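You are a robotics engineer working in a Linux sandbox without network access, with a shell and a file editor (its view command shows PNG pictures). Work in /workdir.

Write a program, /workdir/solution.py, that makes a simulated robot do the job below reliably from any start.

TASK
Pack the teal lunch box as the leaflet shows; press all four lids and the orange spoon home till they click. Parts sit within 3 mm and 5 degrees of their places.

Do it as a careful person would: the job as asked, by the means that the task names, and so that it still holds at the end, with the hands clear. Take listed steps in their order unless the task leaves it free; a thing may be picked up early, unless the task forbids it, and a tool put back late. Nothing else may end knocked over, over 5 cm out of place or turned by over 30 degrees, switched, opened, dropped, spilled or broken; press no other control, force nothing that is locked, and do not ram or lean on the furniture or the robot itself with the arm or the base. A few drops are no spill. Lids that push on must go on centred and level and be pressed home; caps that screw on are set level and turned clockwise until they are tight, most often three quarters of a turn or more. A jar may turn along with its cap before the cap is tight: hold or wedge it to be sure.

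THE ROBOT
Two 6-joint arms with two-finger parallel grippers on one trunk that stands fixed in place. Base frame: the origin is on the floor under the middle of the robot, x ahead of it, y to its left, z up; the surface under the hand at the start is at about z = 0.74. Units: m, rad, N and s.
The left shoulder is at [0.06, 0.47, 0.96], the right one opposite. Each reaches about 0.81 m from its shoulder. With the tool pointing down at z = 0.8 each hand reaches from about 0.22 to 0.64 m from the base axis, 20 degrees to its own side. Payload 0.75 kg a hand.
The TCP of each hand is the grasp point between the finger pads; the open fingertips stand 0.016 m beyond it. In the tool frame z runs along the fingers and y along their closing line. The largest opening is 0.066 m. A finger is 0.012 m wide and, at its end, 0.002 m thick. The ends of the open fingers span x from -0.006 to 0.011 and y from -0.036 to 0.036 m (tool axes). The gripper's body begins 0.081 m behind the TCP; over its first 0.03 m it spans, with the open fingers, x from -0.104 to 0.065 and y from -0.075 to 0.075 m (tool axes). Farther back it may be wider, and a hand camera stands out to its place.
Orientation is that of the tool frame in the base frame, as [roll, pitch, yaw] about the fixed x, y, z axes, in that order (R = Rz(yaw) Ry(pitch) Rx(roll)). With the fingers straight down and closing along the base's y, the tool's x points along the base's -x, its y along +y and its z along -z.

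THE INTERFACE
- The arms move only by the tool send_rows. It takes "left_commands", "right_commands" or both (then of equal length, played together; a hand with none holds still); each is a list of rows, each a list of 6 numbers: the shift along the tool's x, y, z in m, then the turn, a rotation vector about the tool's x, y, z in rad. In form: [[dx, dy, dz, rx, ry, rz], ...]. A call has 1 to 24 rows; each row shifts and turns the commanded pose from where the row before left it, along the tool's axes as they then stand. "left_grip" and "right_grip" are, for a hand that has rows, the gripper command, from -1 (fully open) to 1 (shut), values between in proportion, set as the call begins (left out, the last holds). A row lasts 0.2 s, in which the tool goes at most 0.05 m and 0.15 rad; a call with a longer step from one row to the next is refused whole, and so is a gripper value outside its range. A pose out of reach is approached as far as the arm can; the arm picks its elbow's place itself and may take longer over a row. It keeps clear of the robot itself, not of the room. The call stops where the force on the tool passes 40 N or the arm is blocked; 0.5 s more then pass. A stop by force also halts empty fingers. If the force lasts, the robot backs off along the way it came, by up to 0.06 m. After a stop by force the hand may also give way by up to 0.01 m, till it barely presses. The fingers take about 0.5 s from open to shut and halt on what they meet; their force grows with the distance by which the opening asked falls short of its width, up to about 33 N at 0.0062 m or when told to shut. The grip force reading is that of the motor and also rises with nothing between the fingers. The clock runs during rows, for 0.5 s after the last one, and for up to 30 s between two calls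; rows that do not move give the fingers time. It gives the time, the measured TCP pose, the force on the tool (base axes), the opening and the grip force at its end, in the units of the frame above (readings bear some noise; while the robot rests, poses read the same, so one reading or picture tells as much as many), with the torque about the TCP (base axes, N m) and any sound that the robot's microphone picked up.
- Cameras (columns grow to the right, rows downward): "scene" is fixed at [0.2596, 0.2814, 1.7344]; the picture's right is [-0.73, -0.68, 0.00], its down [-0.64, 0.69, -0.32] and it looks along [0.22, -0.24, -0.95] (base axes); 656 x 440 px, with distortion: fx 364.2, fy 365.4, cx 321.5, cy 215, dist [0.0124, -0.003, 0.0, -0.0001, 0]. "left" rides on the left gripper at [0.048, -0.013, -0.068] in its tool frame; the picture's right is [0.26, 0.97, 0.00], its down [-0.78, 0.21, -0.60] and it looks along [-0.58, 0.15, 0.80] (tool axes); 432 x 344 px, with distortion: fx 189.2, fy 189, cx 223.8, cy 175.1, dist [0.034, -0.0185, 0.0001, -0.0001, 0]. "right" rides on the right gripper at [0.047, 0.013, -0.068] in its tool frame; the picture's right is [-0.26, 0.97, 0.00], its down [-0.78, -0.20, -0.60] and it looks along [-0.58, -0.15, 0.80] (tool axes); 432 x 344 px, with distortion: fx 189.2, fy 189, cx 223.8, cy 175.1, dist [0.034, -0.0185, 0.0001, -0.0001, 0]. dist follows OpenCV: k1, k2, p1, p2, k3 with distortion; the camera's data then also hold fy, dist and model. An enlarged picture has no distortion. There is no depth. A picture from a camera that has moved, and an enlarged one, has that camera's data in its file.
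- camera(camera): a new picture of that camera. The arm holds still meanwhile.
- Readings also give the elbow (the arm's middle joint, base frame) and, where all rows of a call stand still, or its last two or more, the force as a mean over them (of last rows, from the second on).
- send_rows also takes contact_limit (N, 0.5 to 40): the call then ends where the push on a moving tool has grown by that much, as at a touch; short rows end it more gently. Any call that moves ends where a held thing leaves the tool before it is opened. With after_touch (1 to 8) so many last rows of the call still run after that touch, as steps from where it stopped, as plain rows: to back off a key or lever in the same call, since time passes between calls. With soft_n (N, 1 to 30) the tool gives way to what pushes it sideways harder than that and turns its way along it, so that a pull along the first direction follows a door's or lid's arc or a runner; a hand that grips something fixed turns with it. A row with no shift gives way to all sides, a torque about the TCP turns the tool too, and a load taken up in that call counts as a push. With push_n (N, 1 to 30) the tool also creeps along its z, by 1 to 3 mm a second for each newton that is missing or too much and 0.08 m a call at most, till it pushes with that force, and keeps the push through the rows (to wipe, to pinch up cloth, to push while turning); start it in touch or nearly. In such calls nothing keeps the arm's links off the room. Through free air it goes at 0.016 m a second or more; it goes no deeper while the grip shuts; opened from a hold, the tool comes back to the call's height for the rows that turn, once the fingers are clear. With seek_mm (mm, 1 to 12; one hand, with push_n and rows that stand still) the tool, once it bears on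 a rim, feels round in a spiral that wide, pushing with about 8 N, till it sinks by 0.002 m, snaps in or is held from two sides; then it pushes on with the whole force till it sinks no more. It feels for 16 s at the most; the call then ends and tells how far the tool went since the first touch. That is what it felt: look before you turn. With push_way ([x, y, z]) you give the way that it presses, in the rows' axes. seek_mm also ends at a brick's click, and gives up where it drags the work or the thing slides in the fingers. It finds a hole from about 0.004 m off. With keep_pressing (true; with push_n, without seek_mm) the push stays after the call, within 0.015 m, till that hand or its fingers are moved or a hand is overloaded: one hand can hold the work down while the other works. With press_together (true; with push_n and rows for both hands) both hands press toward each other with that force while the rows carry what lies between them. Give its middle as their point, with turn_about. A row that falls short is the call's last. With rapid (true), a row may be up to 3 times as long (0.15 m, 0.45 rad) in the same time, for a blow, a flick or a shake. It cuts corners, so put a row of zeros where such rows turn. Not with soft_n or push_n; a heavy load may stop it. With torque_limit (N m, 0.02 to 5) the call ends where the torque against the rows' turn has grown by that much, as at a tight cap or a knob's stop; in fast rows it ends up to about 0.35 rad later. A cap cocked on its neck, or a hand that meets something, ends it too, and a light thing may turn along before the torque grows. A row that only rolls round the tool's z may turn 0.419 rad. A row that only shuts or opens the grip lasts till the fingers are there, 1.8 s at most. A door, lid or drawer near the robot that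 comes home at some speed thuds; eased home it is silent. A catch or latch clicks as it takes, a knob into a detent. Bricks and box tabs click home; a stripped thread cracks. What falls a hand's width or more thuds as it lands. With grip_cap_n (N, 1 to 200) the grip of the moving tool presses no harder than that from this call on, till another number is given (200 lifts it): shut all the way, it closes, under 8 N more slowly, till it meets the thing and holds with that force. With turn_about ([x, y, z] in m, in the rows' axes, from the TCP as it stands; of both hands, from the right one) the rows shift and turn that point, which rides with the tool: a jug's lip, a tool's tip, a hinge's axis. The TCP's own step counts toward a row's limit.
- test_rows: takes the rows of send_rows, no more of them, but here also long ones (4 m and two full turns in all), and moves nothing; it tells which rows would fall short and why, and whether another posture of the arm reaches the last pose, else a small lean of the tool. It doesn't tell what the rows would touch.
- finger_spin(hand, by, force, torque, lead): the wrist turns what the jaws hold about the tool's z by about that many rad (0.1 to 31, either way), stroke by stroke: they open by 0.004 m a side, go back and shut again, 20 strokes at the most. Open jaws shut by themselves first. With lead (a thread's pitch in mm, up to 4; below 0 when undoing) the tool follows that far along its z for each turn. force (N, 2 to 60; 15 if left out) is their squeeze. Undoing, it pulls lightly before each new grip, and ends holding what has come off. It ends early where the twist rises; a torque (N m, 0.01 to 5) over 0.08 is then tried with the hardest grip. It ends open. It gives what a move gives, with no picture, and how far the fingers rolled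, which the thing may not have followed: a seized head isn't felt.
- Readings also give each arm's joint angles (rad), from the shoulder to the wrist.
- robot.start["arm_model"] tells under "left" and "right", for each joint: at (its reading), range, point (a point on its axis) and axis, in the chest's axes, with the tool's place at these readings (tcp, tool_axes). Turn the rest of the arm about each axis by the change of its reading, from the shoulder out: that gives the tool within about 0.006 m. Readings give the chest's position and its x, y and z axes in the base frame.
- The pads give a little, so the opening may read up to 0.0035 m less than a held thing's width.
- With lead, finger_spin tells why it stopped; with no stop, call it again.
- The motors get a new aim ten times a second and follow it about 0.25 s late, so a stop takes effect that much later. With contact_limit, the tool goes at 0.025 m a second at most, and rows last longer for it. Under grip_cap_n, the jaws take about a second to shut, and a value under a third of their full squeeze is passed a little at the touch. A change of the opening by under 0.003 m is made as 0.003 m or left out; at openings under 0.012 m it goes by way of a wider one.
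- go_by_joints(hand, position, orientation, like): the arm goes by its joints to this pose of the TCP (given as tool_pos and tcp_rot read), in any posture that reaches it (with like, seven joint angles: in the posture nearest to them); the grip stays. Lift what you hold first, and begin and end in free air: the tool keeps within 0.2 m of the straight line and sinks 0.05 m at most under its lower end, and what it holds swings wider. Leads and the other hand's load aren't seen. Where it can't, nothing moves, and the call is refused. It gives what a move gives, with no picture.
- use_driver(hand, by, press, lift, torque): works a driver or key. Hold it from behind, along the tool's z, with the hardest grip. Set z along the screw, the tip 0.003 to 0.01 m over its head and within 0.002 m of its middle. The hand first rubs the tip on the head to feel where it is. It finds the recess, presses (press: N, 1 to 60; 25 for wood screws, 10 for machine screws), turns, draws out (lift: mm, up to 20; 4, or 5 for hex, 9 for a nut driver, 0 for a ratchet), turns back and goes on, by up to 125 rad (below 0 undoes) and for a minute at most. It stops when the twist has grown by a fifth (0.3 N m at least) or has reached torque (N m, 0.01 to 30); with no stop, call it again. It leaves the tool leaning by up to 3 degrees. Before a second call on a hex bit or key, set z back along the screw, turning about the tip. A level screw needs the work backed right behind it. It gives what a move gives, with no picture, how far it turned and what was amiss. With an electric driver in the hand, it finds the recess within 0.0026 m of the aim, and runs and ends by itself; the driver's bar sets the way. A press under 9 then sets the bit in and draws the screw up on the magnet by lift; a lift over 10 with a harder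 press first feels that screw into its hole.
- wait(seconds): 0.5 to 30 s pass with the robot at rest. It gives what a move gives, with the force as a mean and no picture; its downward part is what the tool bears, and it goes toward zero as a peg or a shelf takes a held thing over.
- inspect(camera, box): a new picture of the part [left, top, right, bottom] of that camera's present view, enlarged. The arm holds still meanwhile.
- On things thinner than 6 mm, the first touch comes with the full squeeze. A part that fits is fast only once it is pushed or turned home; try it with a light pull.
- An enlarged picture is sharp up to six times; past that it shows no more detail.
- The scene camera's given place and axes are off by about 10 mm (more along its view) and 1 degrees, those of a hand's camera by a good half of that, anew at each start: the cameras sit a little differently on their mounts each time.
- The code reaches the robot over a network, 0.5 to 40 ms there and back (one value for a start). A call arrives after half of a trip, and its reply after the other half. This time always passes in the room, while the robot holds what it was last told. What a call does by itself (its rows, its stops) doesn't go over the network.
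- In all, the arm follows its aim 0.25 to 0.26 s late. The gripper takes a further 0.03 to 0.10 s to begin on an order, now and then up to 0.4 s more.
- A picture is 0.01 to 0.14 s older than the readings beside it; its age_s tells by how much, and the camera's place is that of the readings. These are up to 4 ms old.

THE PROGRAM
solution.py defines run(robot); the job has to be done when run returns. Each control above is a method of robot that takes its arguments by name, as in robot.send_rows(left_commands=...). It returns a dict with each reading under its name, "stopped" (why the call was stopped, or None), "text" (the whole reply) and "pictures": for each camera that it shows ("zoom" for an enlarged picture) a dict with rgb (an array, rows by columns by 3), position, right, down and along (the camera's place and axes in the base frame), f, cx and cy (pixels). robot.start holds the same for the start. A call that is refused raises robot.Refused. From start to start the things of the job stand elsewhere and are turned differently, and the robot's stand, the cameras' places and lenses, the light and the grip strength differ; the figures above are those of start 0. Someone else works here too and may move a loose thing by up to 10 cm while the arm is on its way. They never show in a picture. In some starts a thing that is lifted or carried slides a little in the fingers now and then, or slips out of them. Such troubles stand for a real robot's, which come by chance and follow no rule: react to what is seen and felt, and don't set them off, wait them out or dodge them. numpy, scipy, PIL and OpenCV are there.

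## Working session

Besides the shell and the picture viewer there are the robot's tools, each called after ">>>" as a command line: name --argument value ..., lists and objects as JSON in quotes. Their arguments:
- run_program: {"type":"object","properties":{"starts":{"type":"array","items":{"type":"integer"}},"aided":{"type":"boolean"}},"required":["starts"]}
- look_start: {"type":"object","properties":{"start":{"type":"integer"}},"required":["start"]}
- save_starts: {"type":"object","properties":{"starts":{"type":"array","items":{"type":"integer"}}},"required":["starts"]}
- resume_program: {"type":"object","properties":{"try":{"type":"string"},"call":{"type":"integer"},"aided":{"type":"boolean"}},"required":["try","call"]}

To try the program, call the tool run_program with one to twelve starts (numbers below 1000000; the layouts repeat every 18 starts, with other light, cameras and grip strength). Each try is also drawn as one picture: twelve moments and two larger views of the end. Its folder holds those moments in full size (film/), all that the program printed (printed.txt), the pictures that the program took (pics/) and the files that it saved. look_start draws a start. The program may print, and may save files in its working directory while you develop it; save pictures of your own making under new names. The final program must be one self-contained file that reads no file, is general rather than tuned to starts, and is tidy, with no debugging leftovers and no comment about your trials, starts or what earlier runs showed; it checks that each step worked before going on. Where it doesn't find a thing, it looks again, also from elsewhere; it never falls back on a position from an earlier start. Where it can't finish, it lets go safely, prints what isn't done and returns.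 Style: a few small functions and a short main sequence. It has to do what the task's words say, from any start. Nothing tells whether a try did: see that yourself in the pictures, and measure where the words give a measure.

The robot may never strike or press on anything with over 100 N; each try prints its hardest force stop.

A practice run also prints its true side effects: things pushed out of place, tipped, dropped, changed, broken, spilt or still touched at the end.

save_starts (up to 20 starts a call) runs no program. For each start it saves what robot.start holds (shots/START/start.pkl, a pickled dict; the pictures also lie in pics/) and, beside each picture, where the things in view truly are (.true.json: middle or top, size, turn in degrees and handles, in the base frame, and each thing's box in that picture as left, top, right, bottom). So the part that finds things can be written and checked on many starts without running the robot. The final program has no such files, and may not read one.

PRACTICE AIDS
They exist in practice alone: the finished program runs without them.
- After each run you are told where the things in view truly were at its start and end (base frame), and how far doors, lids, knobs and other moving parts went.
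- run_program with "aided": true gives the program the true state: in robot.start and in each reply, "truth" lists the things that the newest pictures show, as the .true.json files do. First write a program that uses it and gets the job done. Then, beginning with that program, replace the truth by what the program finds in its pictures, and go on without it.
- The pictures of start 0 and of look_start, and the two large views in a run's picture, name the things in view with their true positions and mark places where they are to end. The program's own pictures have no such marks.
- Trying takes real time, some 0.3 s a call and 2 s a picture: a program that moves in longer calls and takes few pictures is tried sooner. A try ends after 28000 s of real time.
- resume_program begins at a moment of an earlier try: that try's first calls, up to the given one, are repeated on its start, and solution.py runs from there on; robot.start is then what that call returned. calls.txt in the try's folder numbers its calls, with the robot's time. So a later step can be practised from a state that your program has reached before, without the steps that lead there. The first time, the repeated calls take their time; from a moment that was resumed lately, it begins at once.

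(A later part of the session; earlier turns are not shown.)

>>> run_program --starts '[0,3,7,12,4,5,15,2]' --aided true

```text
start 0: the program ran to its end; ended at 228 s after 152 calls; force stops 0; side effects: lunch short0 is still touched; picture: runs/013_start0/film.png
truly, at the start (base frame, m): teal lunch box middle [0.475, -0.005, 0.769], turned -90.0 degrees; long divider middle [0.525, -0.283, 0.767], turned -85.0 degrees; short divider middle [0.577, -0.218, 0.767], turned -85.0 degrees; short divider middle [0.586, -0.338, 0.767], turned -85.0 degrees; green guacamole pot middle [0.59, 0.177, 0.764], turned 2.0 degrees; red salsa pot middle [0.558, 0.326, 0.764], turned 115.0 degrees; yellow queso pot middle [0.587, 0.253, 0.764], turned 2.0 degrees; foil burrito middle [0.415, 0.291, 0.762], turned -88.0 degrees; foil burrito middle [0.34, 0.288, 0.762], turned -88.0 degrees; blue ice pack middle [0.319, 0.178, 0.766], turned 125.0 degrees; mandarin middle [0.421, 0.178, 0.762], turned 2.0 degrees; green pot lid middle [0.503, 0.25, 0.749], turned 2.0 degrees; red pot lid middle [0.506, 0.174, 0.749], turned 2.0 degrees; yellow pot lid middle [0.478, 0.329, 0.749], turned -84.0 degrees; lunch box lid middle [0.362, -0.295, 0.757], turned -85.0 degrees; orange spoon middle [0.481, -0.286, 0.749], turned -85.0 degrees
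truly, at the end (base frame, m): teal lunch box middle [0.385, 0.01, 0.769], turned -90.0 degrees; long divider middle [0.396, 0.011, 0.767], turned -90.0 degrees; short divider middle [0.354, 0.004, 0.767], turned -179.0 degrees; short divider middle [0.585, -0.338, 0.767], turned -85.0 degrees; green guacamole pot middle [0.59, 0.177, 0.764], turned 2.0 degrees; red salsa pot middle [0.558, 0.326, 0.764], turned 115.0 degrees; yellow queso pot middle [0.587, 0.253, 0.764], turned 2.0 degrees; foil burrito middle [0.415, 0.291, 0.762], turned -88.0 degrees; foil burrito middle [0.34, 0.288, 0.762], turned -88.0 degrees; blue ice pack middle [0.319, 0.178, 0.766], turned 125.0 degrees; mandarin middle [0.421, 0.178, 0.762], turned 2.0 degrees; green pot lid middle [0.503, 0.25, 0.749], turned 2.0 degrees; red pot lid middle [0.506, 0.174, 0.749], turned 2.0 degrees; yellow pot lid middle [0.478, 0.329, 0.749], turned -84.0 degrees; lunch box lid middle [0.361, -0.296, 0.757], turned -85.0 degrees; orange spoon middle [0.479, -0.287, 0.749], turned -85.0 degrees

start 3: the program ran to its end; ended at 126 s after 80 calls; force stops 0; side effects: none; picture: runs/013_start3/film.png
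truly, at the start (base frame, m): teal lunch box middle [0.532, 0.136, 0.769], turned -93.0 degrees; long divider middle [0.571, -0.142, 0.767], turned -87.0 degrees; short divider middle [0.625, -0.079, 0.767], turned -87.0 degrees; short divider middle [0.63, -0.199, 0.767], turned -87.0 degrees; green guacamole pot middle [0.624, 0.324, 0.764], turned -1.0 degrees; red salsa pot middle [0.626, 0.476, 0.764], turned -1.0 degrees; yellow queso pot middle [0.625, 0.4, 0.764], turned -1.0 degrees; foil burrito middle [0.455, 0.447, 0.762], turned -91.0 degrees; foil burrito middle [0.38, 0.448, 0.762], turned -91.0 degrees; blue ice pack middle [0.36, 0.32, 0.766], turned -150.0 degrees; mandarin middle [0.456, 0.334, 0.762], turned -1.0 degrees; green pot lid middle [0.541, 0.401, 0.749], turned -1.0 degrees; red pot lid middle [0.54, 0.325, 0.749], turned -1.0 degrees; yellow pot lid middle [0.542, 0.477, 0.749], turned -1.0 degrees; lunch box lid middle [0.408, -0.15, 0.757], turned -87.0 degrees; orange spoon middle [0.527, -0.144, 0.749], turned -87.0 degrees
truly, at the end (base frame, m): teal lunch box middle [0.408, 0.126, 0.769], turned -91.0 degrees; long divider middle [0.418, 0.125, 0.767], turned -91.0 degrees; short divider middle [0.624, -0.079, 0.767], turned -87.0 degrees; short divider middle [0.63, -0.199, 0.767], turned -87.0 degrees; green guacamole pot middle [0.624, 0.324, 0.764], turned -1.0 degrees; red salsa pot middle [0.626, 0.476, 0.764], turned -1.0 degrees; yellow queso pot middle [0.625, 0.4, 0.764], turned -1.0 degrees; foil burrito middle [0.455, 0.447, 0.762], turned -91.0 degrees; foil burrito middle [0.38, 0.448, 0.762], turned -91.0 degrees; blue ice pack middle [0.36, 0.32, 0.766], turned -150.0 degrees; mandarin middle [0.456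, 0.334, 0.762], turned -1.0 degrees; green pot lid middle [0.541, 0.401, 0.749], turned -1.0 degrees; red pot lid middle [0.54, 0.325, 0.749], turned -1.0 degrees; yellow pot lid middle [0.542, 0.477, 0.749], turned -1.0 degrees; lunch box lid middle [0.407, -0.149, 0.757], turned -87.0 degrees; orange spoon middle [0.526, -0.144, 0.749], turned -87.0 degrees

start 7: the program ran to its end; ended at 1195 s after 722 calls; force stops 1, the hardest at 40 N; side effects: none; picture: runs/013_start7/film.png
truly, at the start (base frame, m): teal lunch box middle [0.47, -0.015, 0.769], turned 19.0 degrees; long divider middle [0.524, -0.283, 0.767], turned -87.0 degrees; short divider middle [0.578, -0.221, 0.767], turned -87.0 degrees; short divider middle [0.583, -0.341, 0.767], turned -87.0 degrees; green guacamole pot middle [0.573, 0.176, 0.764], turned 5.0 degrees; red salsa pot middle [0.561, 0.328, 0.764], turned 5.0 degrees; yellow queso pot middle [0.567, 0.252, 0.764], turned 5.0 degrees; foil burrito middle [0.394, 0.283, 0.762], turned -85.0 degrees; foil burrito middle [0.319, 0.277, 0.762], turned -85.0 degrees; blue ice pack middle [0.308, 0.171, 0.766], turned -32.0 degrees; mandarin middle [0.405, 0.171, 0.762], turned 5.0 degrees; green pot lid middle [0.484, 0.245, 0.749], turned 5.0 degrees; red pot lid middle [0.49, 0.17, 0.749], turned 5.0 degrees; yellow pot lid middle [0.478, 0.321, 0.749], turned 5.0 degrees; lunch box lid middle [0.361, -0.291, 0.757], turned -87.0 degrees; orange spoon middle [0.48, -0.285, 0.749], turned -87.0 degrees
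truly, at the end (base frame, m): teal lunch box middle [0.396, -0.043, 0.769], turned -9.0 degrees; long divider middle [0.435, -0.015, 0.779], turned 23.0 degrees; short divider middle [0.327, -0.065, 0.752], turned -47.0 degrees; short divider middle [0.444, -0.06, 0.766], turned -98.0 degrees; green guacamole pot middle [0.573, 0.176, 0.764], turned 5.0 degrees; red salsa pot middle [0.561, 0.328, 0.764], turned 5.0 degrees; yellow queso pot middle [0.567, 0.252, 0.764], turned 5.0 degrees; foil burrito middle [0.394, 0.283, 0.762], turned -85.0 degrees; foil burrito middle [0.319, 0.277, 0.762], turned -85.0 degrees; blue ice pack middle [0.308, 0.171, 0.766], turned -32.0 degrees; mandarin middle [0.405, 0.171, 0.762], turned 5.0 degrees; green pot lid middle [0.484, 0.245, 0.749], turned 5.0 degrees; red pot lid middle [0.49, 0.17, 0.749], turned 5.0 degrees; yellow pot lid middle [0.478, 0.321, 0.749], turned 5.0 degrees; lunch box lid middle [0.344, -0.296, 0.757], turned -88.0 degrees; orange spoon middle [0.462, -0.292, 0.749], turned -88.0 degrees

start 12: the program ran to its end; ended at 274 s after 190 calls; force stops 0; side effects: none; picture: runs/013_start12/film.png
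truly, at the start (base frame, m): teal lunch box middle [0.475, 0.045, 0.769], turned -90.0 degrees; long divider middle [0.502, -0.233, 0.767], turned -87.0 degrees; short divider middle [0.555, -0.17, 0.767], turned -87.0 degrees; short divider middle [0.562, -0.289, 0.767], turned -87.0 degrees; green guacamole pot middle [0.576, 0.226, 0.764], turned 0.0 degrees; red salsa pot middle [0.577, 0.378, 0.764], turned 0.0 degrees; yellow queso pot middle [0.576, 0.302, 0.764], turned 0.0 degrees; foil burrito middle [0.424, 0.341, 0.762], turned -83.0 degrees; foil burrito middle [0.312, 0.321, 0.762], turned 120.0 degrees; blue ice pack middle [0.321, 0.236, 0.766], turned 0.0 degrees; mandarin middle [0.408, 0.235, 0.762], turned 0.0 degrees; green pot lid middle [0.492, 0.303, 0.749], turned 0.0 degrees; red pot lid middle [0.492, 0.227, 0.749], turned 0.0 degrees; yellow pot lid middle [0.493, 0.379, 0.749], turned 0.0 degrees; lunch box lid middle [0.339, -0.243, 0.757], turned -87.0 degrees; orange spoon middle [0.458, -0.236, 0.749], turned -87.0 degrees
truly, at the end (base frame, m): teal lunch box middle [0.354, 0.043, 0.769], turned -89.0 degrees; long divider middle [0.502, -0.233, 0.767], turned -87.0 degrees; short divider middle [0.555, -0.17, 0.767], turned -87.0 degrees; short divider middle [0.562, -0.289, 0.767], turned -87.0 degrees; green guacamole pot middle [0.396, 0.113, 0.764], turned 56.0 degrees; red salsa pot middle [0.4, 0.044, 0.764], turned -17.0 degrees; yellow queso pot middle [0.576, 0.302, 0.764], turned 0.0 degrees; foil burrito middle [0.425, 0.341, 0.762], turned -83.0 degrees; foil burrito middle [0.313, 0.321, 0.762], turned 120.0 degrees; blue ice pack middle [0.321, 0.236, 0.766], turned 0.0 degrees; mandarin middle [0.408,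 0.235, 0.762], turned 0.0 degrees; green pot lid middle [0.396, 0.113, 0.782], turned -11.0 degrees; red pot lid middle [0.4, 0.044, 0.782], turned 13.0 degrees; yellow pot lid middle [0.493, 0.379, 0.749], turned 0.0 degrees; lunch box lid middle [0.339, -0.243, 0.757], turned -87.0 degrees; orange spoon middle [0.458, -0.236, 0.749], turned -87.0 degrees

start 4: the program ran to its end; ended at 415 s after 270 calls; force stops 1, the hardest at 40 N; side effects: none; picture: runs/013_start4/film.png
truly, at the start (base frame, m): teal lunch box middle [0.501, 0.148, 0.769], turned -34.0 degrees; long divider middle [0.498, -0.137, 0.767], turned -89.0 degrees; short divider middle [0.553, -0.076, 0.767], turned -89.0 degrees; short divider middle [0.556, -0.196, 0.767], turned -89.0 degrees; green guacamole pot middle [0.587, 0.34, 0.764], turned -4.0 degrees; red salsa pot middle [0.588, 0.488, 0.764], turned 21.0 degrees; yellow queso pot middle [0.57, 0.41, 0.764], turned 0.0 degrees; foil burrito middle [0.4, 0.455, 0.762], turned -90.0 degrees; foil burrito middle [0.325, 0.455, 0.762], turned -90.0 degrees; blue ice pack middle [0.315, 0.342, 0.766], turned 0.0 degrees; mandarin middle [0.402, 0.342, 0.762], turned 0.0 degrees; green pot lid middle [0.486, 0.41, 0.749], turned 0.0 degrees; red pot lid middle [0.486, 0.334, 0.749], turned 0.0 degrees; yellow pot lid middle [0.486, 0.486, 0.749], turned 0.0 degrees; lunch box lid middle [0.335, -0.141, 0.757], turned -89.0 degrees; orange spoon middle [0.454, -0.139, 0.749], turned -89.0 degrees
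truly, at the end (base frame, m): teal lunch box middle [0.503, 0.157, 0.769], turned -32.0 degrees; long divider middle [0.498, -0.137, 0.767], turned -89.0 degrees; short divider middle [0.553, -0.076, 0.767], turned -89.0 degrees; short divider middle [0.556, -0.196, 0.767], turned -89.0 degrees; green guacamole pot middle [0.466, 0.232, 0.764], turned 101.0 degrees; red salsa pot middle [0.588, 0.488, 0.764], turned 21.0 degrees; yellow queso pot middle [0.587, 0.157, 0.764], turned 13.0 degrees; foil burrito middle [0.4, 0.455, 0.762], turned -90.0 degrees; foil burrito middle [0.325, 0.455, 0.762], turned -90.0 degrees; blue ice pack middle [0.315, 0.342, 0.766], turned 0.0 degrees; mandarin middle [0.402, 0.342, 0.762], turned 0.0 degrees; green pot lid middle [0.466, 0.232, 0.782], turned 35.0 degrees; red pot lid middle [0.486, 0.334, 0.749], turned 0.0 degrees; yellow pot lid middle [0.587, 0.157, 0.782], turned 50.0 degrees; lunch box lid middle [0.335, -0.141, 0.757], turned -89.0 degrees; leaflet middle [0.795, 0.19, 0.873], turned -97.0 degrees

start 5: the program ran to its end; ended at 327 s after 222 calls; force stops 0; side effects: none; picture: runs/013_start5/film.png
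truly, at the start (base frame, m): teal lunch box middle [0.522, 0.01, 0.769], turned -91.0 degrees; long divider middle [0.56, -0.289, 0.767], turned -86.0 degrees; short divider middle [0.613, -0.225, 0.767], turned -86.0 degrees; short divider middle [0.62, -0.345, 0.767], turned -86.0 degrees; green guacamole pot middle [0.62, 0.184, 0.764], turned 0.0 degrees; red salsa pot middle [0.62, 0.336, 0.764], turned 0.0 degrees; yellow queso pot middle [0.62, 0.26, 0.764], turned 0.0 degrees; foil burrito middle [0.45, 0.305, 0.762], turned -90.0 degrees; foil burrito middle [0.388, 0.301, 0.762], turned -74.0 degrees; blue ice pack middle [0.384, 0.194, 0.766], turned 118.0 degrees; mandarin middle [0.452, 0.192, 0.762], turned 0.0 degrees; green pot lid middle [0.536, 0.26, 0.749], turned 0.0 degrees; red pot lid middle [0.536, 0.184, 0.749], turned 0.0 degrees; yellow pot lid middle [0.536, 0.336, 0.749], turned 0.0 degrees; lunch box lid middle [0.397, -0.299, 0.757], turned -86.0 degrees; orange spoon middle [0.516, -0.292, 0.749], turned -86.0 degrees
truly, at the end (base frame, m): teal lunch box middle [0.4, 0.021, 0.769], turned -89.0 degrees; long divider middle [0.56, -0.289, 0.767], turned -86.0 degrees; short divider middle [0.613, -0.225, 0.767], turned -86.0 degrees; short divider middle [0.62, -0.345, 0.767], turned -86.0 degrees; green guacamole pot middle [0.62, 0.184, 0.764], turned 0.0 degrees; red salsa pot middle [0.62, 0.336, 0.764], turned 0.0 degrees; yellow queso pot middle [0.62, 0.26, 0.764], turned 0.0 degrees; foil burrito middle [0.386, 0.078, 0.762], turned -89.0 degrees; foil burrito middle [0.342, 0.076, 0.762], turned -89.0 degrees; blue ice pack middle [0.369, -0.001, 0.766], turned 180.0 degrees; mandarin middle [0.372, -0.054, 0.762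], turned -74.0 degrees; green pot lid middle [0.536, 0.26, 0.749], turned 0.0 degrees; red pot lid middle [0.536, 0.184, 0.749], turned 0.0 degrees; yellow pot lid middle [0.536, 0.336, 0.749], turned 0.0 degrees; lunch box lid middle [0.397, -0.299, 0.757], turned -86.0 degrees; orange spoon middle [0.516, -0.292, 0.749], turned -86.0 degrees

start 15: the program ran to its end; ended at 244 s after 156 calls; force stops 0; side effects: none; picture: runs/013_start15/film.png
truly, at the start (base frame, m): teal lunch box middle [0.492, -0.014, 0.769], turned 169.0 degrees; long divider middle [0.511, -0.294, 0.767], turned -96.0 degrees; short divider middle [0.574, -0.241, 0.767], turned -96.0 degrees; short divider middle [0.561, -0.36, 0.767], turned -96.0 degrees; green guacamole pot middle [0.563, 0.171, 0.764], turned 2.0 degrees; red salsa pot middle [0.57, 0.328, 0.764], turned 169.0 degrees; yellow queso pot middle [0.56, 0.247, 0.764], turned 2.0 degrees; foil burrito middle [0.381, 0.265, 0.762], turned 145.0 degrees; foil burrito middle [0.279, 0.266, 0.762], turned 85.0 degrees; blue ice pack middle [0.307, 0.17, 0.766], turned 2.0 degrees; mandarin middle [0.394, 0.173, 0.762], turned 2.0 degrees; green pot lid middle [0.476, 0.244, 0.749], turned 2.0 degrees; red pot lid middle [0.479, 0.168, 0.749], turned 2.0 degrees; yellow pot lid middle [0.473, 0.32, 0.749], turned 2.0 degrees; lunch box lid middle [0.349, -0.277, 0.757], turned -96.0 degrees; orange spoon middle [0.467, -0.29, 0.749], turned -96.0 degrees
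truly, at the end (base frame, m): teal lunch box middle [0.417, 0.013, 0.769], turned 172.0 degrees; long divider middle [0.511, -0.294, 0.767], turned -96.0 degrees; short divider middle [0.574, -0.241, 0.767], turned -96.0 degrees; short divider middle [0.561, -0.36, 0.767], turned -96.0 degrees; green guacamole pot middle [0.563, 0.171, 0.764], turned 2.0 degrees; red salsa pot middle [0.57, 0.328, 0.764], turned 169.0 degrees; yellow queso pot middle [0.56, 0.247, 0.764], turned 2.0 degrees; foil burrito middle [0.381, 0.265, 0.762], turned 145.0 degrees; foil burrito middle [0.279, 0.266, 0.762], turned 85.0 degrees; blue ice pack middle [0.307, 0.17, 0.766], turned 2.0 degrees; mandarin middle [0.394, 0.173, 0.762], turned 2.0 degrees; green pot lid middle [0.476, 0.244, 0.749], turned 2.0 degrees; red pot lid middle [0.479, 0.168, 0.749], turned 2.0 degrees; yellow pot lid middle [0.473, 0.32, 0.749], turned 2.0 degrees; lunch box lid middle [0.423, -0.009, 0.815], turned 169.0 degrees; orange spoon middle [0.417, 0.04, 0.791], turned 168.0 degrees

start 2: the program ran to its end; ended at 254 s after 163 calls; force stops 0; side effects: none; picture: runs/013_start2/film.png
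truly, at the start (base frame, m): teal lunch box middle [0.473, 0.042, 0.769], turned -84.0 degrees; long divider middle [0.509, -0.248, 0.767], turned -93.0 degrees; short divider middle [0.569, -0.191, 0.767], turned -93.0 degrees; short divider middle [0.563, -0.311, 0.767], turned -93.0 degrees; green guacamole pot middle [0.57, 0.234, 0.764], turned 0.0 degrees; red salsa pot middle [0.57, 0.386, 0.764], turned 0.0 degrees; yellow queso pot middle [0.57, 0.31, 0.764], turned 0.0 degrees; foil burrito middle [0.4, 0.355, 0.762], turned -90.0 degrees; foil burrito middle [0.325, 0.355, 0.762], turned -90.0 degrees; blue ice pack middle [0.315, 0.242, 0.766], turned 0.0 degrees; mandarin middle [0.402, 0.242, 0.762], turned 0.0 degrees; green pot lid middle [0.486, 0.31, 0.749], turned 0.0 degrees; red pot lid middle [0.486, 0.234, 0.749], turned 0.0 degrees; yellow pot lid middle [0.486, 0.386, 0.749], turned 0.0 degrees; lunch box lid middle [0.346, -0.24, 0.757], turned -93.0 degrees; orange spoon middle [0.472, -0.203, 0.749], turned -98.0 degrees
truly, at the end (base frame, m): teal lunch box middle [0.359, 0.045, 0.769], turned -89.0 degrees; long divider middle [0.514, -0.247, 0.767], turned -93.0 degrees; short divider middle [0.571, -0.19, 0.767], turned -93.0 degrees; short divider middle [0.567, -0.31, 0.767], turned -93.0 degrees; green guacamole pot middle [0.57, 0.234, 0.764], turned 0.0 degrees; red salsa pot middle [0.57, 0.386, 0.764], turned 0.0 degrees; yellow queso pot middle [0.57, 0.31, 0.764], turned 0.0 degrees; foil burrito middle [0.4, 0.355, 0.762], turned -90.0 degrees; foil burrito middle [0.325, 0.355, 0.762], turned -90.0 degrees; blue ice pack middle [0.315, 0.242, 0.766], turned 0.0 degrees; mandarin middle [0.402, 0.242, 0.762],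 turned 0.0 degrees; green pot lid middle [0.486, 0.31, 0.749], turned 0.0 degrees; red pot lid middle [0.486, 0.234, 0.749], turned 0.0 degrees; yellow pot lid middle [0.486, 0.386, 0.749], turned 0.0 degrees; lunch box lid middle [0.369, 0.01, 0.81], turned -88.0 degrees; orange spoon middle [0.32, -0.011, 0.816], turned -88.0 degrees
```

```bash
cd /workdir; for s in 0 3 7 12 4 5 15 2; do echo "== $s"; tail -1 runs/013_start$s/log.txt; grep -c TROUBLE runs/013_start$s/log.txt; done; cut -c1-250 runs/013_start12/log.txt | sed -n '28,400p'
```

```text
== 0
[153 228 333] cpu 33.849508114
0
== 3
[81 126 189] cpu 21.838840076
4
== 7
[723 1194 1744] cpu 110.576554865
1
== 12
[191 274 409] cpu 34.608705577
0
== 4
[271 415 623] cpu 63.580958119
0
== 5
[223 327 494] cpu 55.101785416
1
== 15
[157 244 378] cpu 35.887919083
0
== 2
[164 254 397] cpu 33.757589288
0
[15 23 49] red pot lid [492.53 209.9  744.  ] -0.0
[15 23 49] yellow pot lid [499.73 360.86 744.  ] -0.1
[15 23 49] foil burrito [316.53 311.95 744.  ] 118.1
[15 23 49] foil burrito [433.73 326.33 744.  ] 92.2
[15 23 49] blue ice pack [323.99 227.35 744.  ] 177.0
[15 23 49] mandarin [408.88 223.09 744.  ] 10.7
[15 23 49] lunch box lid [ 326.64 -248.71  744.  ] -88.2
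[15 23 49] orange spoon [ 444.38 -246.79  744.  ] -88.5
[15 23 49] board [448.18 291.6  740.  ] -93.1
[15 23 49] surroundings [448.18 291.6  740.  ] -93.1
[15 23 49] tray [ 407.52 -247.07  740.  ] -88.2
[15 23 49] surroundings [ 407.52 -247.07  740.  ] -88.2
[15 23 49] choose_stand 
[15 23 51]   choose_stand -> (array([468.88,  32.47]), -92, ('left', '[-35.  -77.5  48. ] [-0.  0. -0.]', array([348.88,  24.47]), -92)) cpu 2.0
[17 32 61]   look r [ 0.7  -0.9  -0.16  0.03 -0.01  0.05] tealunbox:0.75/252 greguapot:0.64/21 redsalpot:0.81/22 yelquepot:0.86/25 grepotlid:0.88/28 redpotlid:0.53/13 yelpotlid:0.83/25 foibur:0.40/11 man:0.80/21 boa:0.54/31 tra:0.88/28
[18 34 63]   grip l 65.9 -> 65.9 0.0
[20 38 69]   look l [ 1.95 -7.16  2.55  1.02 -0.82 -0.05] tealunbox:0.72/102 londiv:0.74/27 shodiv:0.00/13 shodiv:0.00/15 lunboxlid:0.88/78 oraspo:0.65/19 tra:0.83/43
[22 43 73]   swoop [ 0.69 -0.89  2.09 -0.59 -0.47 -0.14] dq [ -0.09  -8.89   9.26   0.77 -13.48  -3.18]
[23 43 74]   look l [-0.02 -0.04  0.3   0.02 -0.17 -0.04] tealunbox:0.82/99 londiv:0.66/31 shodiv:0.00/20 shodiv:0.06/13 lunboxlid:0.85/74 oraspo:0.62/17 tra:0.90/45
[25 47 78]   swoop [ 1.11 -1.14 -1.   -0.09 -0.11 -0.19] dq [-0.03  5.1  -6.01 -0.42 -1.41 -3.14]
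[26 50 80]   swoop [ 0.63  0.08  0.31  0.08 -0.14 -0.05] dq [ 0.13  0.21 -1.58 -3.16  0.81  0.73]
[27 51 82]   grip l 20.0 -> 20.9 0.1
[28 52 83]   lower True [ 0.42  0.48 -0.1   0.31  0.09 -0.02]
[29 53 85]   grip l 0.0 -> 2.5 31.3
[32 58 92]   grip l 13.0 -> 13.7 0.0
[33 60 94] find_again teal lunch box
[34 62 95]   grip l 65.9 -> 65.5 0.1
[34 62 95] seek left   
[36 65 100]   look l [ 4.02  2.19 -1.5  -0.04  0.06  0.33] londiv:0.42/34 shodiv:0.29/17 greguapot:0.73/26 grepotlid:0.78/14 redpotlid:0.84/27 foibur:0.71/24 foibur:0.53/13 bluicepac:0.81/39 man:0.72/28 lunboxlid:0.77/31 oraspo:0.65/27 boa:0.89/62 tr
[36 65 102]   look l [-0.02 -0.02 -0.   -0.   -0.   -0.01] tealunbox:0.69/120 londiv:0.34/34 shodiv:0.29/17 greguapot:0.70/26 grepotlid:0.78/14 redpotlid:0.81/27 foibur:0.71/24 foibur:0.47/13 bluicepac:0.84/40 man:0.75/28 lunboxlid:0.77/31 oraspo:0.7
[36 65 102]   seek -> True cpu 2.4
[36 65 102] fetch green guacamole pot
[36 65 102] choose_grip green guacamole pot
[36 65 102]   choose_grip -> [ 0.    0.   26.95] [-24.   0.  -0.] cpu 0.1
[38 70 108]   look r [ 1.25  1.68 -0.14  0.3  -0.26 -0.06] tealunbox:0.78/264 greguapot:0.67/20 yelquepot:0.75/12 grepotlid:0.85/23 redpotlid:0.71/20 yelpotlid:0.76/17 foibur:0.61/19 foibur:0.30/26 bluicepac:0.56/32 man:0.83/19 boa:0.71/68 tra:0.78/1
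[39 72 110]   grip l 65.9 -> 65.5 0.1
[41 76 116]   look l [-4.5  -2.34  0.09 -0.57  3.15 -0.3 ] greguapot:0.90/59 yelquepot:0.84/51 boa:0.88/38
[44 82 122]   swoop [-1.04 -2.45 -0.32  0.18  0.08 -0.45] dq [ 4.95  1.77 -3.25 -1.69  4.08 -2.11]
[45 84 125]   swoop [-1.24 -1.38 -0.66 -0.24  0.05 -0.04] dq [ 1.9  -0.4   4.05  7.6  -4.7  -3.93]
[46 87 127]   swoop [-0.53 -0.07 -0.67 -0.14  0.11 -0.03] dq [-0.75  0.44  1.66  7.78 -1.29 -6.8 ]
[47 87 128]   look l [-0.84  0.17  0.03 -0.24 -0.19 -0.1 ] greguapot:0.85/71 yelquepot:0.80/37 boa:0.89/40
[49 92 131]   swoop [ 0.2  -0.09 -0.43 -0.11  0.07  0.16] dq [-0.39  1.55 -1.45  2.16  0.21  1.3 ]
[50 93 132]   grip l 59.5 -> 59.8 0.0
[51 93 134]   lower True [ 0.06 -0.36  0.42 -0.04  0.37  0.23]
[52 95 136]   grip l 0.0 -> 48.6 30.9
[53 97 139] deliver green guacamole pot
[53 97 139] choose_seat green guacamole pot
[53 97 139]   choose_seat -> (120, np.float64(0.0)) cpu 0.0
[56 100 148]   look l [ 1.14  2.16  2.5  -0.85 -3.6   1.15] r [-0.28  0.23 -1.53 -0.22  0.19  0.21] tealunbox:0.72/359 greguapot:0.84/99 redsalpot:0.79/15 yelquepot:0.85/22 redpotlid:0.38/12 foibur:0.51/37 foibur:0.29/20 bluicepac:0.89/67 man:0.82/35
[56 100 148]     in hand [15.81  0.15 40.1 ] [ 179.87  -24.84 -179.77]  in box [-72.53  50.18  84.22   0.41  -4.09 121.26] true [-72.31  49.55  75.  ] yaw 146 tilt [3] map-true [-0.69 -0.46  0.29]
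[59 108 158]   swoop [ 2.69 -0.9  -0.35 -0.55  0.2   0.13] dq [-7.52  2.35 -5.84  7.98 -6.47 -7.79]
[60 110 162]   swoop [ 0.53 -0.81  1.28 -0.76  0.17 -0.19] dq [ -4.62  -7.91   6.95   7.73 -13.14  -7.75]
[62 110 164]   look l [ 0.05 -0.04 -0.92  0.08  0.09 -0.11] r [-0.03 -0.12 -0.13  0.04  0.01  0.  ] tealunbox:0.75/332 greguapot:0.76/100 redsalpot:0.79/15 yelquepot:0.75/20 grepotlid:0.72/14 redpotlid:0.68/18 bluicepac:0.80/26 boa:0.88/45 tra:0.75/1
[62 110 165]     in hand [15.79  0.4  39.81] [ 179.66  -25.08 -179.75]  in box [-69.37  44.94  28.94  -1.25  -0.18 119.68] true [-69.46  45.45  20.  ] yaw 145 tilt [2] map-true [-0.25 -0.38  0.04]
[65 117 173]   swoop [-1.1   1.04 -0.76 -0.11 -0.02  0.17] dq [ 0.39 -3.04  8.85 -1.03 -5.47  6.68]
[66 119 177]   swoop [ 0.15 -0.24 -1.03 -0.09  0.06  0.41] dq [-0.79  3.67 -3.6   2.55  1.25  4.76]
[68 119 180]   look l [ 0.18 -0.31  0.01 -0.01  0.03  0.03] r [-0.07  0.06 -0.04  0.01 -0.    0.02] tealunbox:0.77/290 greguapot:0.72/97 redsalpot:0.79/15 yelquepot:0.79/20 grepotlid:0.58/15 redpotlid:0.21/10 bluicepac:0.78/14 boa:0.82/41 tra:0.73/11
[68 119 180]     in hand [15.76  0.02 38.77] [ 179.61  -24.44 -179.72]  in box [-68.92  45.1   16.23   0.49  -0.4  120.39] true [-68.42  46.42   7.  ] yaw 145 tilt [1] map-true [-0.43 -1.49  0.33]
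[69 122 183]   lower True [-1.33 -0.44  1.91  0.59  0.01  0.06]
[71 122 185]   look l [ 0.28 -0.   -0.05  0.04 -0.04  0.06] r [-0.13 -0.04 -0.1   0.01 -0.04 -0.01] tealunbox:0.73/302 greguapot:0.77/95 redsalpot:0.65/16 yelquepot:0.77/18 bluicepac:0.75/12 boa:0.74/35 tra:0.73/11 fin:0.10/17 fin:0.33/14
[71 122 185]     in hand [15.89 -0.16 38.64] [ 179.56  -24.01 -179.72]  in box [-69.39  43.72   4.71   1.1    0.04 120.11] true [-69.49  44.45  -5.  ] yaw 145 tilt [1] map-true [ 0.38 -0.88  0.81]
[73 125 190]   grip l 51.5 -> 51.5 0.1
[75 128 193]   grip l 65.9 -> 65.5 0.0
[77 128 195]   look l [ 0.04  0.11 -0.02 -0.02  0.01 -0.02] r [-0.02 -0.16  0.14  0.02  0.03  0.  ] tealunbox:0.75/359 greguapot:0.77/103 redsalpot:0.80/16 yelquepot:0.83/20 grepotlid:0.78/19 redpotlid:0.58/15 bluicepac:0.88/30 boa:0.82/47 tra:0.73/1
[77 128 196] END [  1.1   -1.29   0.76   0.31  -0.06 119.94] true [-69.49  44.45  -5.  ] yaw 145 tilt [0] map-true [ 0.66 -0.8   1.16]
[77 128 196] fetch red salsa pot
[77 128 196] choose_grip red salsa pot
[77 128 196]   choose_grip -> [ 0.  0. 25.] [-0.  0. -0.] cpu 0.1
[78 130 197]   grip l 65.9 -> 65.5 0.1
[80 134 202]   look l [ 8.31 -4.47 -2.73  0.45 -0.85  0.51] redsalpot:0.75/44 yelquepot:0.71/54 yelpotlid:0.33/11 boa:0.95/88
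[82 138 206]   swoop [ 0.28 -0.97 -2.03 -0.12 -0.03 -0.48] dq [ 0.83  3.74  0.37  2.55 -4.87 -8.49]
[83 138 208]   look l [-0.12 -0.13  1.48  0.05 -0.15  0.07] redsalpot:0.74/46 yelquepot:0.85/48 yelpotlid:0.24/17 boa:0.91/50
[85 143 212]   swoop [ 0.9  -1.8  -0.26 -0.13 -0.51 -0.22] dq [  2.76  -1.96   5.02   1.16 -12.21  -1.96]
[87 147 217]   swoop [ 0.63 -0.24  0.76 -0.14  0.02 -0.09] dq [-0.78  0.79 -4.38  2.92  3.55 -3.7 ]
[88 148 218]   grip l 59.5 -> 59.8 0.0
[89 149 218]   lower True [-1.74 -0.22 -0.53 -0.16  0.49 -0.15]
[90 150 221]   grip l 0.0 -> 48.2 31.2
[91 152 224] deliver red salsa pot
[91 152 224] choose_seat red salsa pot
[91 152 224]   choose_seat -> (75, np.float64(0.0)) cpu 0.0
[94 156 232]   look l [-3.09  0.47 -1.49  1.62  0.41  0.65] r [-0.04  0.09 -0.1  -0.01 -0.02  0.02] tealunbox:0.80/354 greguapot:0.74/80 redsalpot:0.86/104 grepotlid:0.69/25 redpotlid:0.27/11 yelpotlid:0.70/16 foibur:0.50/18 foibur:0.33/26 bluicepac:
[94 156 232]     in hand [ 0.23  0.26 41.19] [179.95  -0.13 179.94]  in box [-0.67 42.37 76.93  0.2   2.55 75.86] true [-0.5  43.04 68.  ] yaw 73 tilt [3] map-true [ 0.52 -0.21  0.01]
[97 162 239]   swoop [ 1.82 -1.72  0.46 -0.33 -0.56  0.05] dq [  1.18  -1.04   0.5   -4.34 -10.26   3.47]
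[99 166 244]   swoop [ 1.75 -0.65  0.48 -0.06 -0.34 -0.12] dq [-0.01  1.25 -4.15 -4.25 -1.61 -0.53]
[101 166 246]   look l [-0.18  0.   -0.26 -0.18  0.34 -0.18] r [ 0.03  0.06 -0.31  0.05 -0.01  0.02] tealunbox:0.80/280 greguapot:0.72/88 redsalpot:0.75/106 foibur:0.71/13 foibur:0.06/12 bluicepac:0.85/35 man:0.75/16 boa:0.69/25 tra:0.73/11 fin:0.50/
[101 166 246]     in hand [ 0.35  0.22 41.09] [-179.95   -0.18  179.96]  in box [ 0.86 46.27 24.82 -0.12 -0.1  74.65] true [ 0.64 47.01 16.  ] yaw 72 tilt [0] map-true [ 0.17 -0.72 -0.08]
[103 171 251]   swoop [ 2.32 -2.78 -0.01 -0.42 -0.24 -0.29] dq [ -0.78   6.25 -11.98   1.62  -2.47  -6.59]
[104 174 255]   swoop [ 0.24 -0.43  0.15 -0.24 -0.09 -0.3 ] dq [-0.52 -2.13  3.74  1.72 -5.77 -6.54]
[106 174 257]   look l [ 0.   -0.03  0.17  0.18  0.01  0.01] r [-0.03  0.01 -0.18  0.04 -0.03  0.02] tealunbox:0.86/280 greguapot:0.72/71 redsalpot:0.75/106 foibur:0.71/13 foibur:0.00/11 bluicepac:0.82/35 man:0.71/13 boa:0.72/25 tra:0.73/11 fin:0.41/
[106 174 257]     in hand [ 0.57 -0.01 39.59] [-179.78   -0.36  179.96]  in box [ 0.64 44.93 18.11  0.05  0.17 74.68] true [ 0.61 46.01  8.  ] yaw 72 tilt [0] map-true [ 0.08 -1.06  1.21]
[108 176 260]   lower True [ 0.4  -1.61  2.67 -0.02  0.02 -0.22]
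[110 176 262]   look l [-0.24 -0.04  0.24 -0.01 -0.02 -0.01] r [ 0.06  0.06 -0.09 -0.02 -0.02  0.02] tealunbox:0.88/273 greguapot:0.76/58 redsalpot:0.81/106 foibur:0.71/13 foibur:0.21/10 bluicepac:0.82/35 man:0.64/10 boa:0.74/23 tra:0.73/11 fin:0.19/
[110 176 262]     in hand [ 0.6  -0.01 39.41] [-179.58   -0.3   179.96]  in box [ 1.6  45.1   5.89  0.19  0.05 74.73] true [ 1.61 45.97 -5.  ] yaw 72 tilt [1] map-true [ 0.04 -0.91  1.99]
[112 179 265]   grip l 51.5 -> 51.5 0.0
[114 181 268]   grip l 65.9 -> 65.9 0.1
[116 181 270]   look l [-0.09  0.22 -0.09 -0.09 -0.09  0.07] r [-0.02 -0.05  0.03 -0.01 -0.01 -0.01] tealunbox:0.88/296 greguapot:0.69/97 redsalpot:0.92/100 foibur:0.65/13 foibur:0.18/13 bluicepac:0.85/35 man:0.81/17 boa:0.70/23 tra:0.75/12
[116 181 270] END [ 1.17  0.1   1.05 -0.55 -0.01 74.75] true [ 1.61 45.97 -5.  ] yaw 72 tilt [0] map-true [-0.55 -0.73  1.45]
[116 181 270] fetch green pot lid
[116 181 270] choose_grip green pot lid
[116 181 270]   choose_grip -> [0.  0.  2.5] [-0.  0. -0.] cpu 0.1
[117 183 271]   grip l 65.9 -> 65.9 0.0
[119 186 275]   look l [ 6.52 -2.81 -0.11  0.27 -1.55  0.38] yelquepot:0.61/45 grepotlid:0.94/63 redpotlid:0.63/31 yelpotlid:0.86/61 boa:0.64/52
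[122 192 279]   swoop [-1.11  0.45  1.01 -0.16 -0.15 -0.23] dq [-0.87 -7.01  9.58  2.48 -5.86 -6.61]
[123 192 281]   look l [ 0.15  0.09  0.23 -0.11 -0.03 -0.03] yelquepot:0.63/50 grepotlid:0.87/66 redpotlid:0.75/16 yelpotlid:0.92/60 foibur:0.55/34 boa:0.85/29
[124 193 282]   grip l 65.9 -> 65.9 0.0
[126 195 283]   lower True [ 0.31 -0.34  1.34 -0.16  0.49 -0.13]
[127 196 285]   grip l 0.0 -> 56.2 30.6
[128 198 288] deliver green pot lid
[128 198 288] choose_seat green pot lid
[128 198 288]   choose_seat -> (-60, np.float64(0.0)) cpu 0.0
[131 202 295]   look l [ 2.12 -0.31  0.42  0.41  0.05 -0.37] r [-0.05 -0.03  0.28 -0.02  0.02 -0.02] tealunbox:0.81/329 greguapot:0.63/48 redsalpot:0.85/67 grepotlid:0.84/100 redpotlid:0.21/29 foibur:0.57/17 foibur:0.27/26 bluicepac:0.78/33 man:0.80/
[131 202 295]     in hand [ 5.06 -0.02 18.87] [-179.98   -0.03  179.9 ]  in box [-70.14  43.37  82.47   0.09   0.82  59.76] true [-70.49  44.49  58.  ] yaw 78 tilt [1] map-true [ 0.42 -1.09  1.07]
[133 206 302]   swoop [ 1.68 -1.25  0.7  -0.36 -0.23  0.05] dq [-1.37  0.29 -3.15  1.84 -4.37 -1.55]
[135 206 304]   look l [-0.2   0.16 -0.09  0.12 -0.01 -0.17] r [ 0.05 -0.23  0.27  0.07  0.08  0.01] tealunbox:0.82/349 greguapot:0.67/45 redsalpot:0.84/72 grepotlid:0.75/101 redpotlid:0.10/25 foibur:0.71/13 foibur:0.23/18 bluicepac:0.80/36 man:0.83/
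[135 206 304]     in hand [ 5.07  0.03 18.67] [179.67  -0.22 179.88]  in box [-67.32  44.93  64.57  -0.08  -0.26  59.84] true [-67.46  45.38  40.  ] yaw 78 tilt [1] map-true [ 0.12 -0.46  1.17]
[137 211 309]   swoop [ 0.93 -0.94  0.81 -0.38 -0.2  -0.31] dq [-0.98 -2.1   0.91  2.77 -5.93 -7.91]
[138 213 312]   swoop [-0.55 -0.26 -0.73 -0.46 -0.08 -0.16] dq [ -0.83  -3.5    9.63   5.67 -12.74  -6.79]
[140 213 314]   look l [ 0.03 -0.12 -0.59 -0.06 -0.06 -0.  ] r [ 0.04  0.1  -0.02 -0.02 -0.03 -0.01] tealunbox:0.85/383 greguapot:0.65/27 redsalpot:0.81/71 grepotlid:0.90/100 redpotlid:0.27/18 foibur:0.56/12 bluicepac:0.81/33 man:0.82/36 boa:0.90/69 
[140 213 314]     in hand [ 4.86  0.1  18.28] [179.39   0.32 179.86]  in box [-68.3   42.49  47.14   0.14  -1.09  59.76] true [-68.56  42.42  23.  ] yaw 78 tilt [1] map-true [0.18 0.01 0.74]
[141 215 317]   lower True [ 0.71 -0.21  2.72 -0.2   0.24 -0.1 ]
[143 215 319]   look l [ 0.06  0.17 -0.19  0.   -0.01 -0.04] r [-0.03 -0.08  0.03  0.    0.    0.01] tealunbox:0.87/382 greguapot:0.55/18 redsalpot:0.80/65 grepotlid:0.88/100 redpotlid:0.33/14 foibur:0.56/12 bluicepac:0.81/33 man:0.79/29 boa:0.82/58 
[143 215 319]     in hand [ 4.79  0.09 18.44] [179.34   0.49 179.86]  in box [-68.74  43.81  37.93  -0.02  -0.14  59.77] true [-69.49  44.45  14.  ] yaw 78 tilt [1] map-true [ 0.74 -0.64  0.53]
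[145 218 325]    !! {'heard': 'snap'} ['heard: snap']
[147 220 328]   press False [-0.24  0.54 -3.46  0.64 -0.73 -0.72] [([0.3, 0.2, -0.5], [-0.7, -0.3, 6.5]), ([0.2, 0.6, -1.8], [-0.5, -0.3, 17.3]), ([0.0, 0.7, -3.3], [1.9, -2.0, 24.6]), ([-0.3, 0.6, -3.2], [-2.1, 0.8, 1.0])]
[149 222 332]   grip l 60.0 -> 60.1 0.0
[151 226 334]   grip l 65.9 -> 65.9 0.0
[153 226 336]   look l [-0.11 -0.07  0.38 -0.36  0.25  0.14] r [-0.13  0.01  0.   -0.01  0.01 -0.02] tealunbox:0.84/397 greguapot:0.67/17 redsalpot:0.82/83 grepotlid:0.88/94 redpotlid:0.74/30 foibur:0.56/12 foibur:0.19/17 bluicepac:0.79/34 man:0.85/4
[153 226 336] END [  0.97  -0.17  -0.26   0.13  -0.16 -59.65] true [-69.26  43.22  13.  ] yaw 78 tilt [0] map-true [0.23 0.94 0.4 ]
[153 226 336] fetch red pot lid
[153 226 336] choose_grip red pot lid
[153 226 336]   choose_grip -> [0.  0.  3.5] [-12.   0.  -0.] cpu 0.1
[154 227 337]   grip l 65.9 -> 65.9 0.0
[156 230 341]   look l [ 0.79 -1.82 -0.5  -0.59  0.64 -0.35] redpotlid:0.68/62 boa:0.87/63
[158 234 345]   swoop [ 1.54 -1.06  2.28 -0.32 -0.51  0.24] dq [ 0.57 -4.82  1.63 -0.77 -7.45  5.35]
[159 237 347]   swoop [-0.65 -0.38 -0.84 -0.07 -0.28  0.06] dq [  2.11  -1.25   7.13  -3.01 -10.8    5.19]
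[160 237 348]   look l [-0.01 -0.1  -0.27 -0.04  0.   -0.01] redpotlid:0.76/67 boa:0.76/64
[161 238 349]   grip l 65.9 -> 65.9 0.1
[162 240 351]   lower True [ 0.29 -1.13  1.72  0.3   0.44  0.17]
[163 241 354]   grip l 0.0 -> 55.8 30.6
[164 243 357] deliver red pot lid
[164 243 357] choose_seat red pot lid
[164 243 357]   choose_seat -> (0, np.float64(0.0)) cpu 0.0
[167 246 364]   look l [-0.26 -0.28  0.41 -0.68  0.41 -0.2 ] r [-0.05 -0.07  0.07  0.03 -0.    0.03] tealunbox:0.82/337 greguapot:0.70/36 redsalpot:0.88/80 grepotlid:0.91/95 redpotlid:0.78/105 foibur:0.69/12 foibur:0.07/11 bluicepac:0.82/36 man:0.77/
[167 246 364]     in hand [ 6.86  0.23 20.26] [-179.86  -11.38 -179.83]  in box [-2.63 47.43 80.06 -0.01 -0.4  74.66] true [-3.18 47.06 56.  ] yaw 102 tilt [0] map-true [0.52 0.34 0.66]
[169 251 369]   swoop [ 2.31 -2.04 -0.89  0.18 -0.52 -0.21] dq [  2.41   9.46 -13.64 -10.67   1.61   3.13]
[171 255 374]   swoop [ 1.62  0.13 -0.75  0.2  -0.26 -0.18] dq [-0.46  4.15 -4.71 -6.09  0.66 -1.12]
[173 255 376]   look l [-0.16  0.05 -0.17 -0.05  0.01 -0.08] r [ 0.01 -0.06  0.01  0.01  0.01  0.03] tealunbox:0.78/255 greguapot:0.81/38 redsalpot:0.84/66 grepotlid:0.91/92 redpotlid:0.66/103 foibur:0.69/12 foibur:0.13/11 bluicepac:0.84/34 man:0.73/
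[173 255 376]     in hand [ 6.66  0.51 20.45] [ 179.96  -11.51 -179.84]  in box [ 0.13 47.44 62.98 -0.49 -0.05 74.44] true [-0.18 47.01 40.  ] yaw 102 tilt [0] map-true [ 0.28  0.47 -0.42]
[176 260 384]   swoop [-0.48  0.38  0.08 -0.19 -0.01  0.1 ] dq [-0.4  -3.78  7.17  1.47 -6.06  1.49]
[178 260 386]   look l [-0.25  0.01 -0.05  0.05  0.03 -0.03] r [ 0.07 -0.05 -0.01  0.01  0.   -0.01] tealunbox:0.78/278 greguapot:0.71/41 redsalpot:0.87/50 grepotlid:0.79/62 redpotlid:0.75/102 foibur:0.69/12 foibur:0.14/10 bluicepac:0.87/34 boa:0.60/
[178 260 386]     in hand [ 6.53  0.44 19.64] [ 179.82  -10.6  -179.83]  in box [ 0.17 44.44 49.21 -0.19 -0.98 74.8 ] true [-0.23 44.01 25.  ] yaw 102 tilt [1] map-true [0.32 0.39 0.81]
[179 262 388]   lower True [ 0.69 -0.56  2.69  0.06 -0.45 -0.07]
[181 262 390]   look l [-0.08 -0.18 -0.02 -0.03 -0.07  0.1 ] r [ 0.01  0.12 -0.01  0.01 -0.   -0.01] tealunbox:0.81/273 greguapot:0.70/43 redsalpot:0.87/42 grepotlid:0.77/48 redpotlid:0.67/103 foibur:0.69/12 bluicepac:0.84/34 boa:0.62/22 tra:0.75/12 
[181 262 390]     in hand [ 6.62  0.23 19.44] [ 179.74  -10.52 -179.85]  in box [ 1.71 45.6  38.69 -0.11 -0.44 74.79] true [ 1.8  45.98 14.  ] yaw 102 tilt [1] map-true [-0.13 -0.39  1.29]
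[183 266 397]    !! {'heard': 'snap'} ['heard: snap']
[185 269 401]   press False [-0.82  0.99 -1.6  -0.05  0.27  0.38] [([-0.1, 0.4, -0.9], [1.8, -2.3, 9.9]), ([-0.5, 0.8, -1.8], [2.9, -2.1, 18.6]), ([-0.7, 1.1, -2.2], [3.7, -4.2, 26.1]), ([-0.8, 1.1, -1.6], [-1.6, 0.8, -0.1])]
[187 271 405]   grip l 60.0 -> 59.8 0.0
[189 274 407]   grip l 65.9 -> 65.9 0.0
[191 274 409]   look l [ 0.46  0.3  -0.07 -0.05 -0.02 -0.01] r [-0.13 -0.1  -0.03  0.   -0.    0.02] tealunbox:0.78/302 greguapot:0.78/36 redsalpot:0.88/37 grepotlid:0.93/103 redpotlid:0.72/101 foibur:0.69/12 foibur:0.27/11 bluicepac:0.87/34 man:0.73
[191 274 409] END [ 0.29  0.51  0.01  0.06 -1.13  0.26] true [-0.2  46.01 13.  ] yaw 102 tilt [0] map-true [ 0.1  -0.37  0.96]
[191 274 409] cpu 34.608705577
```

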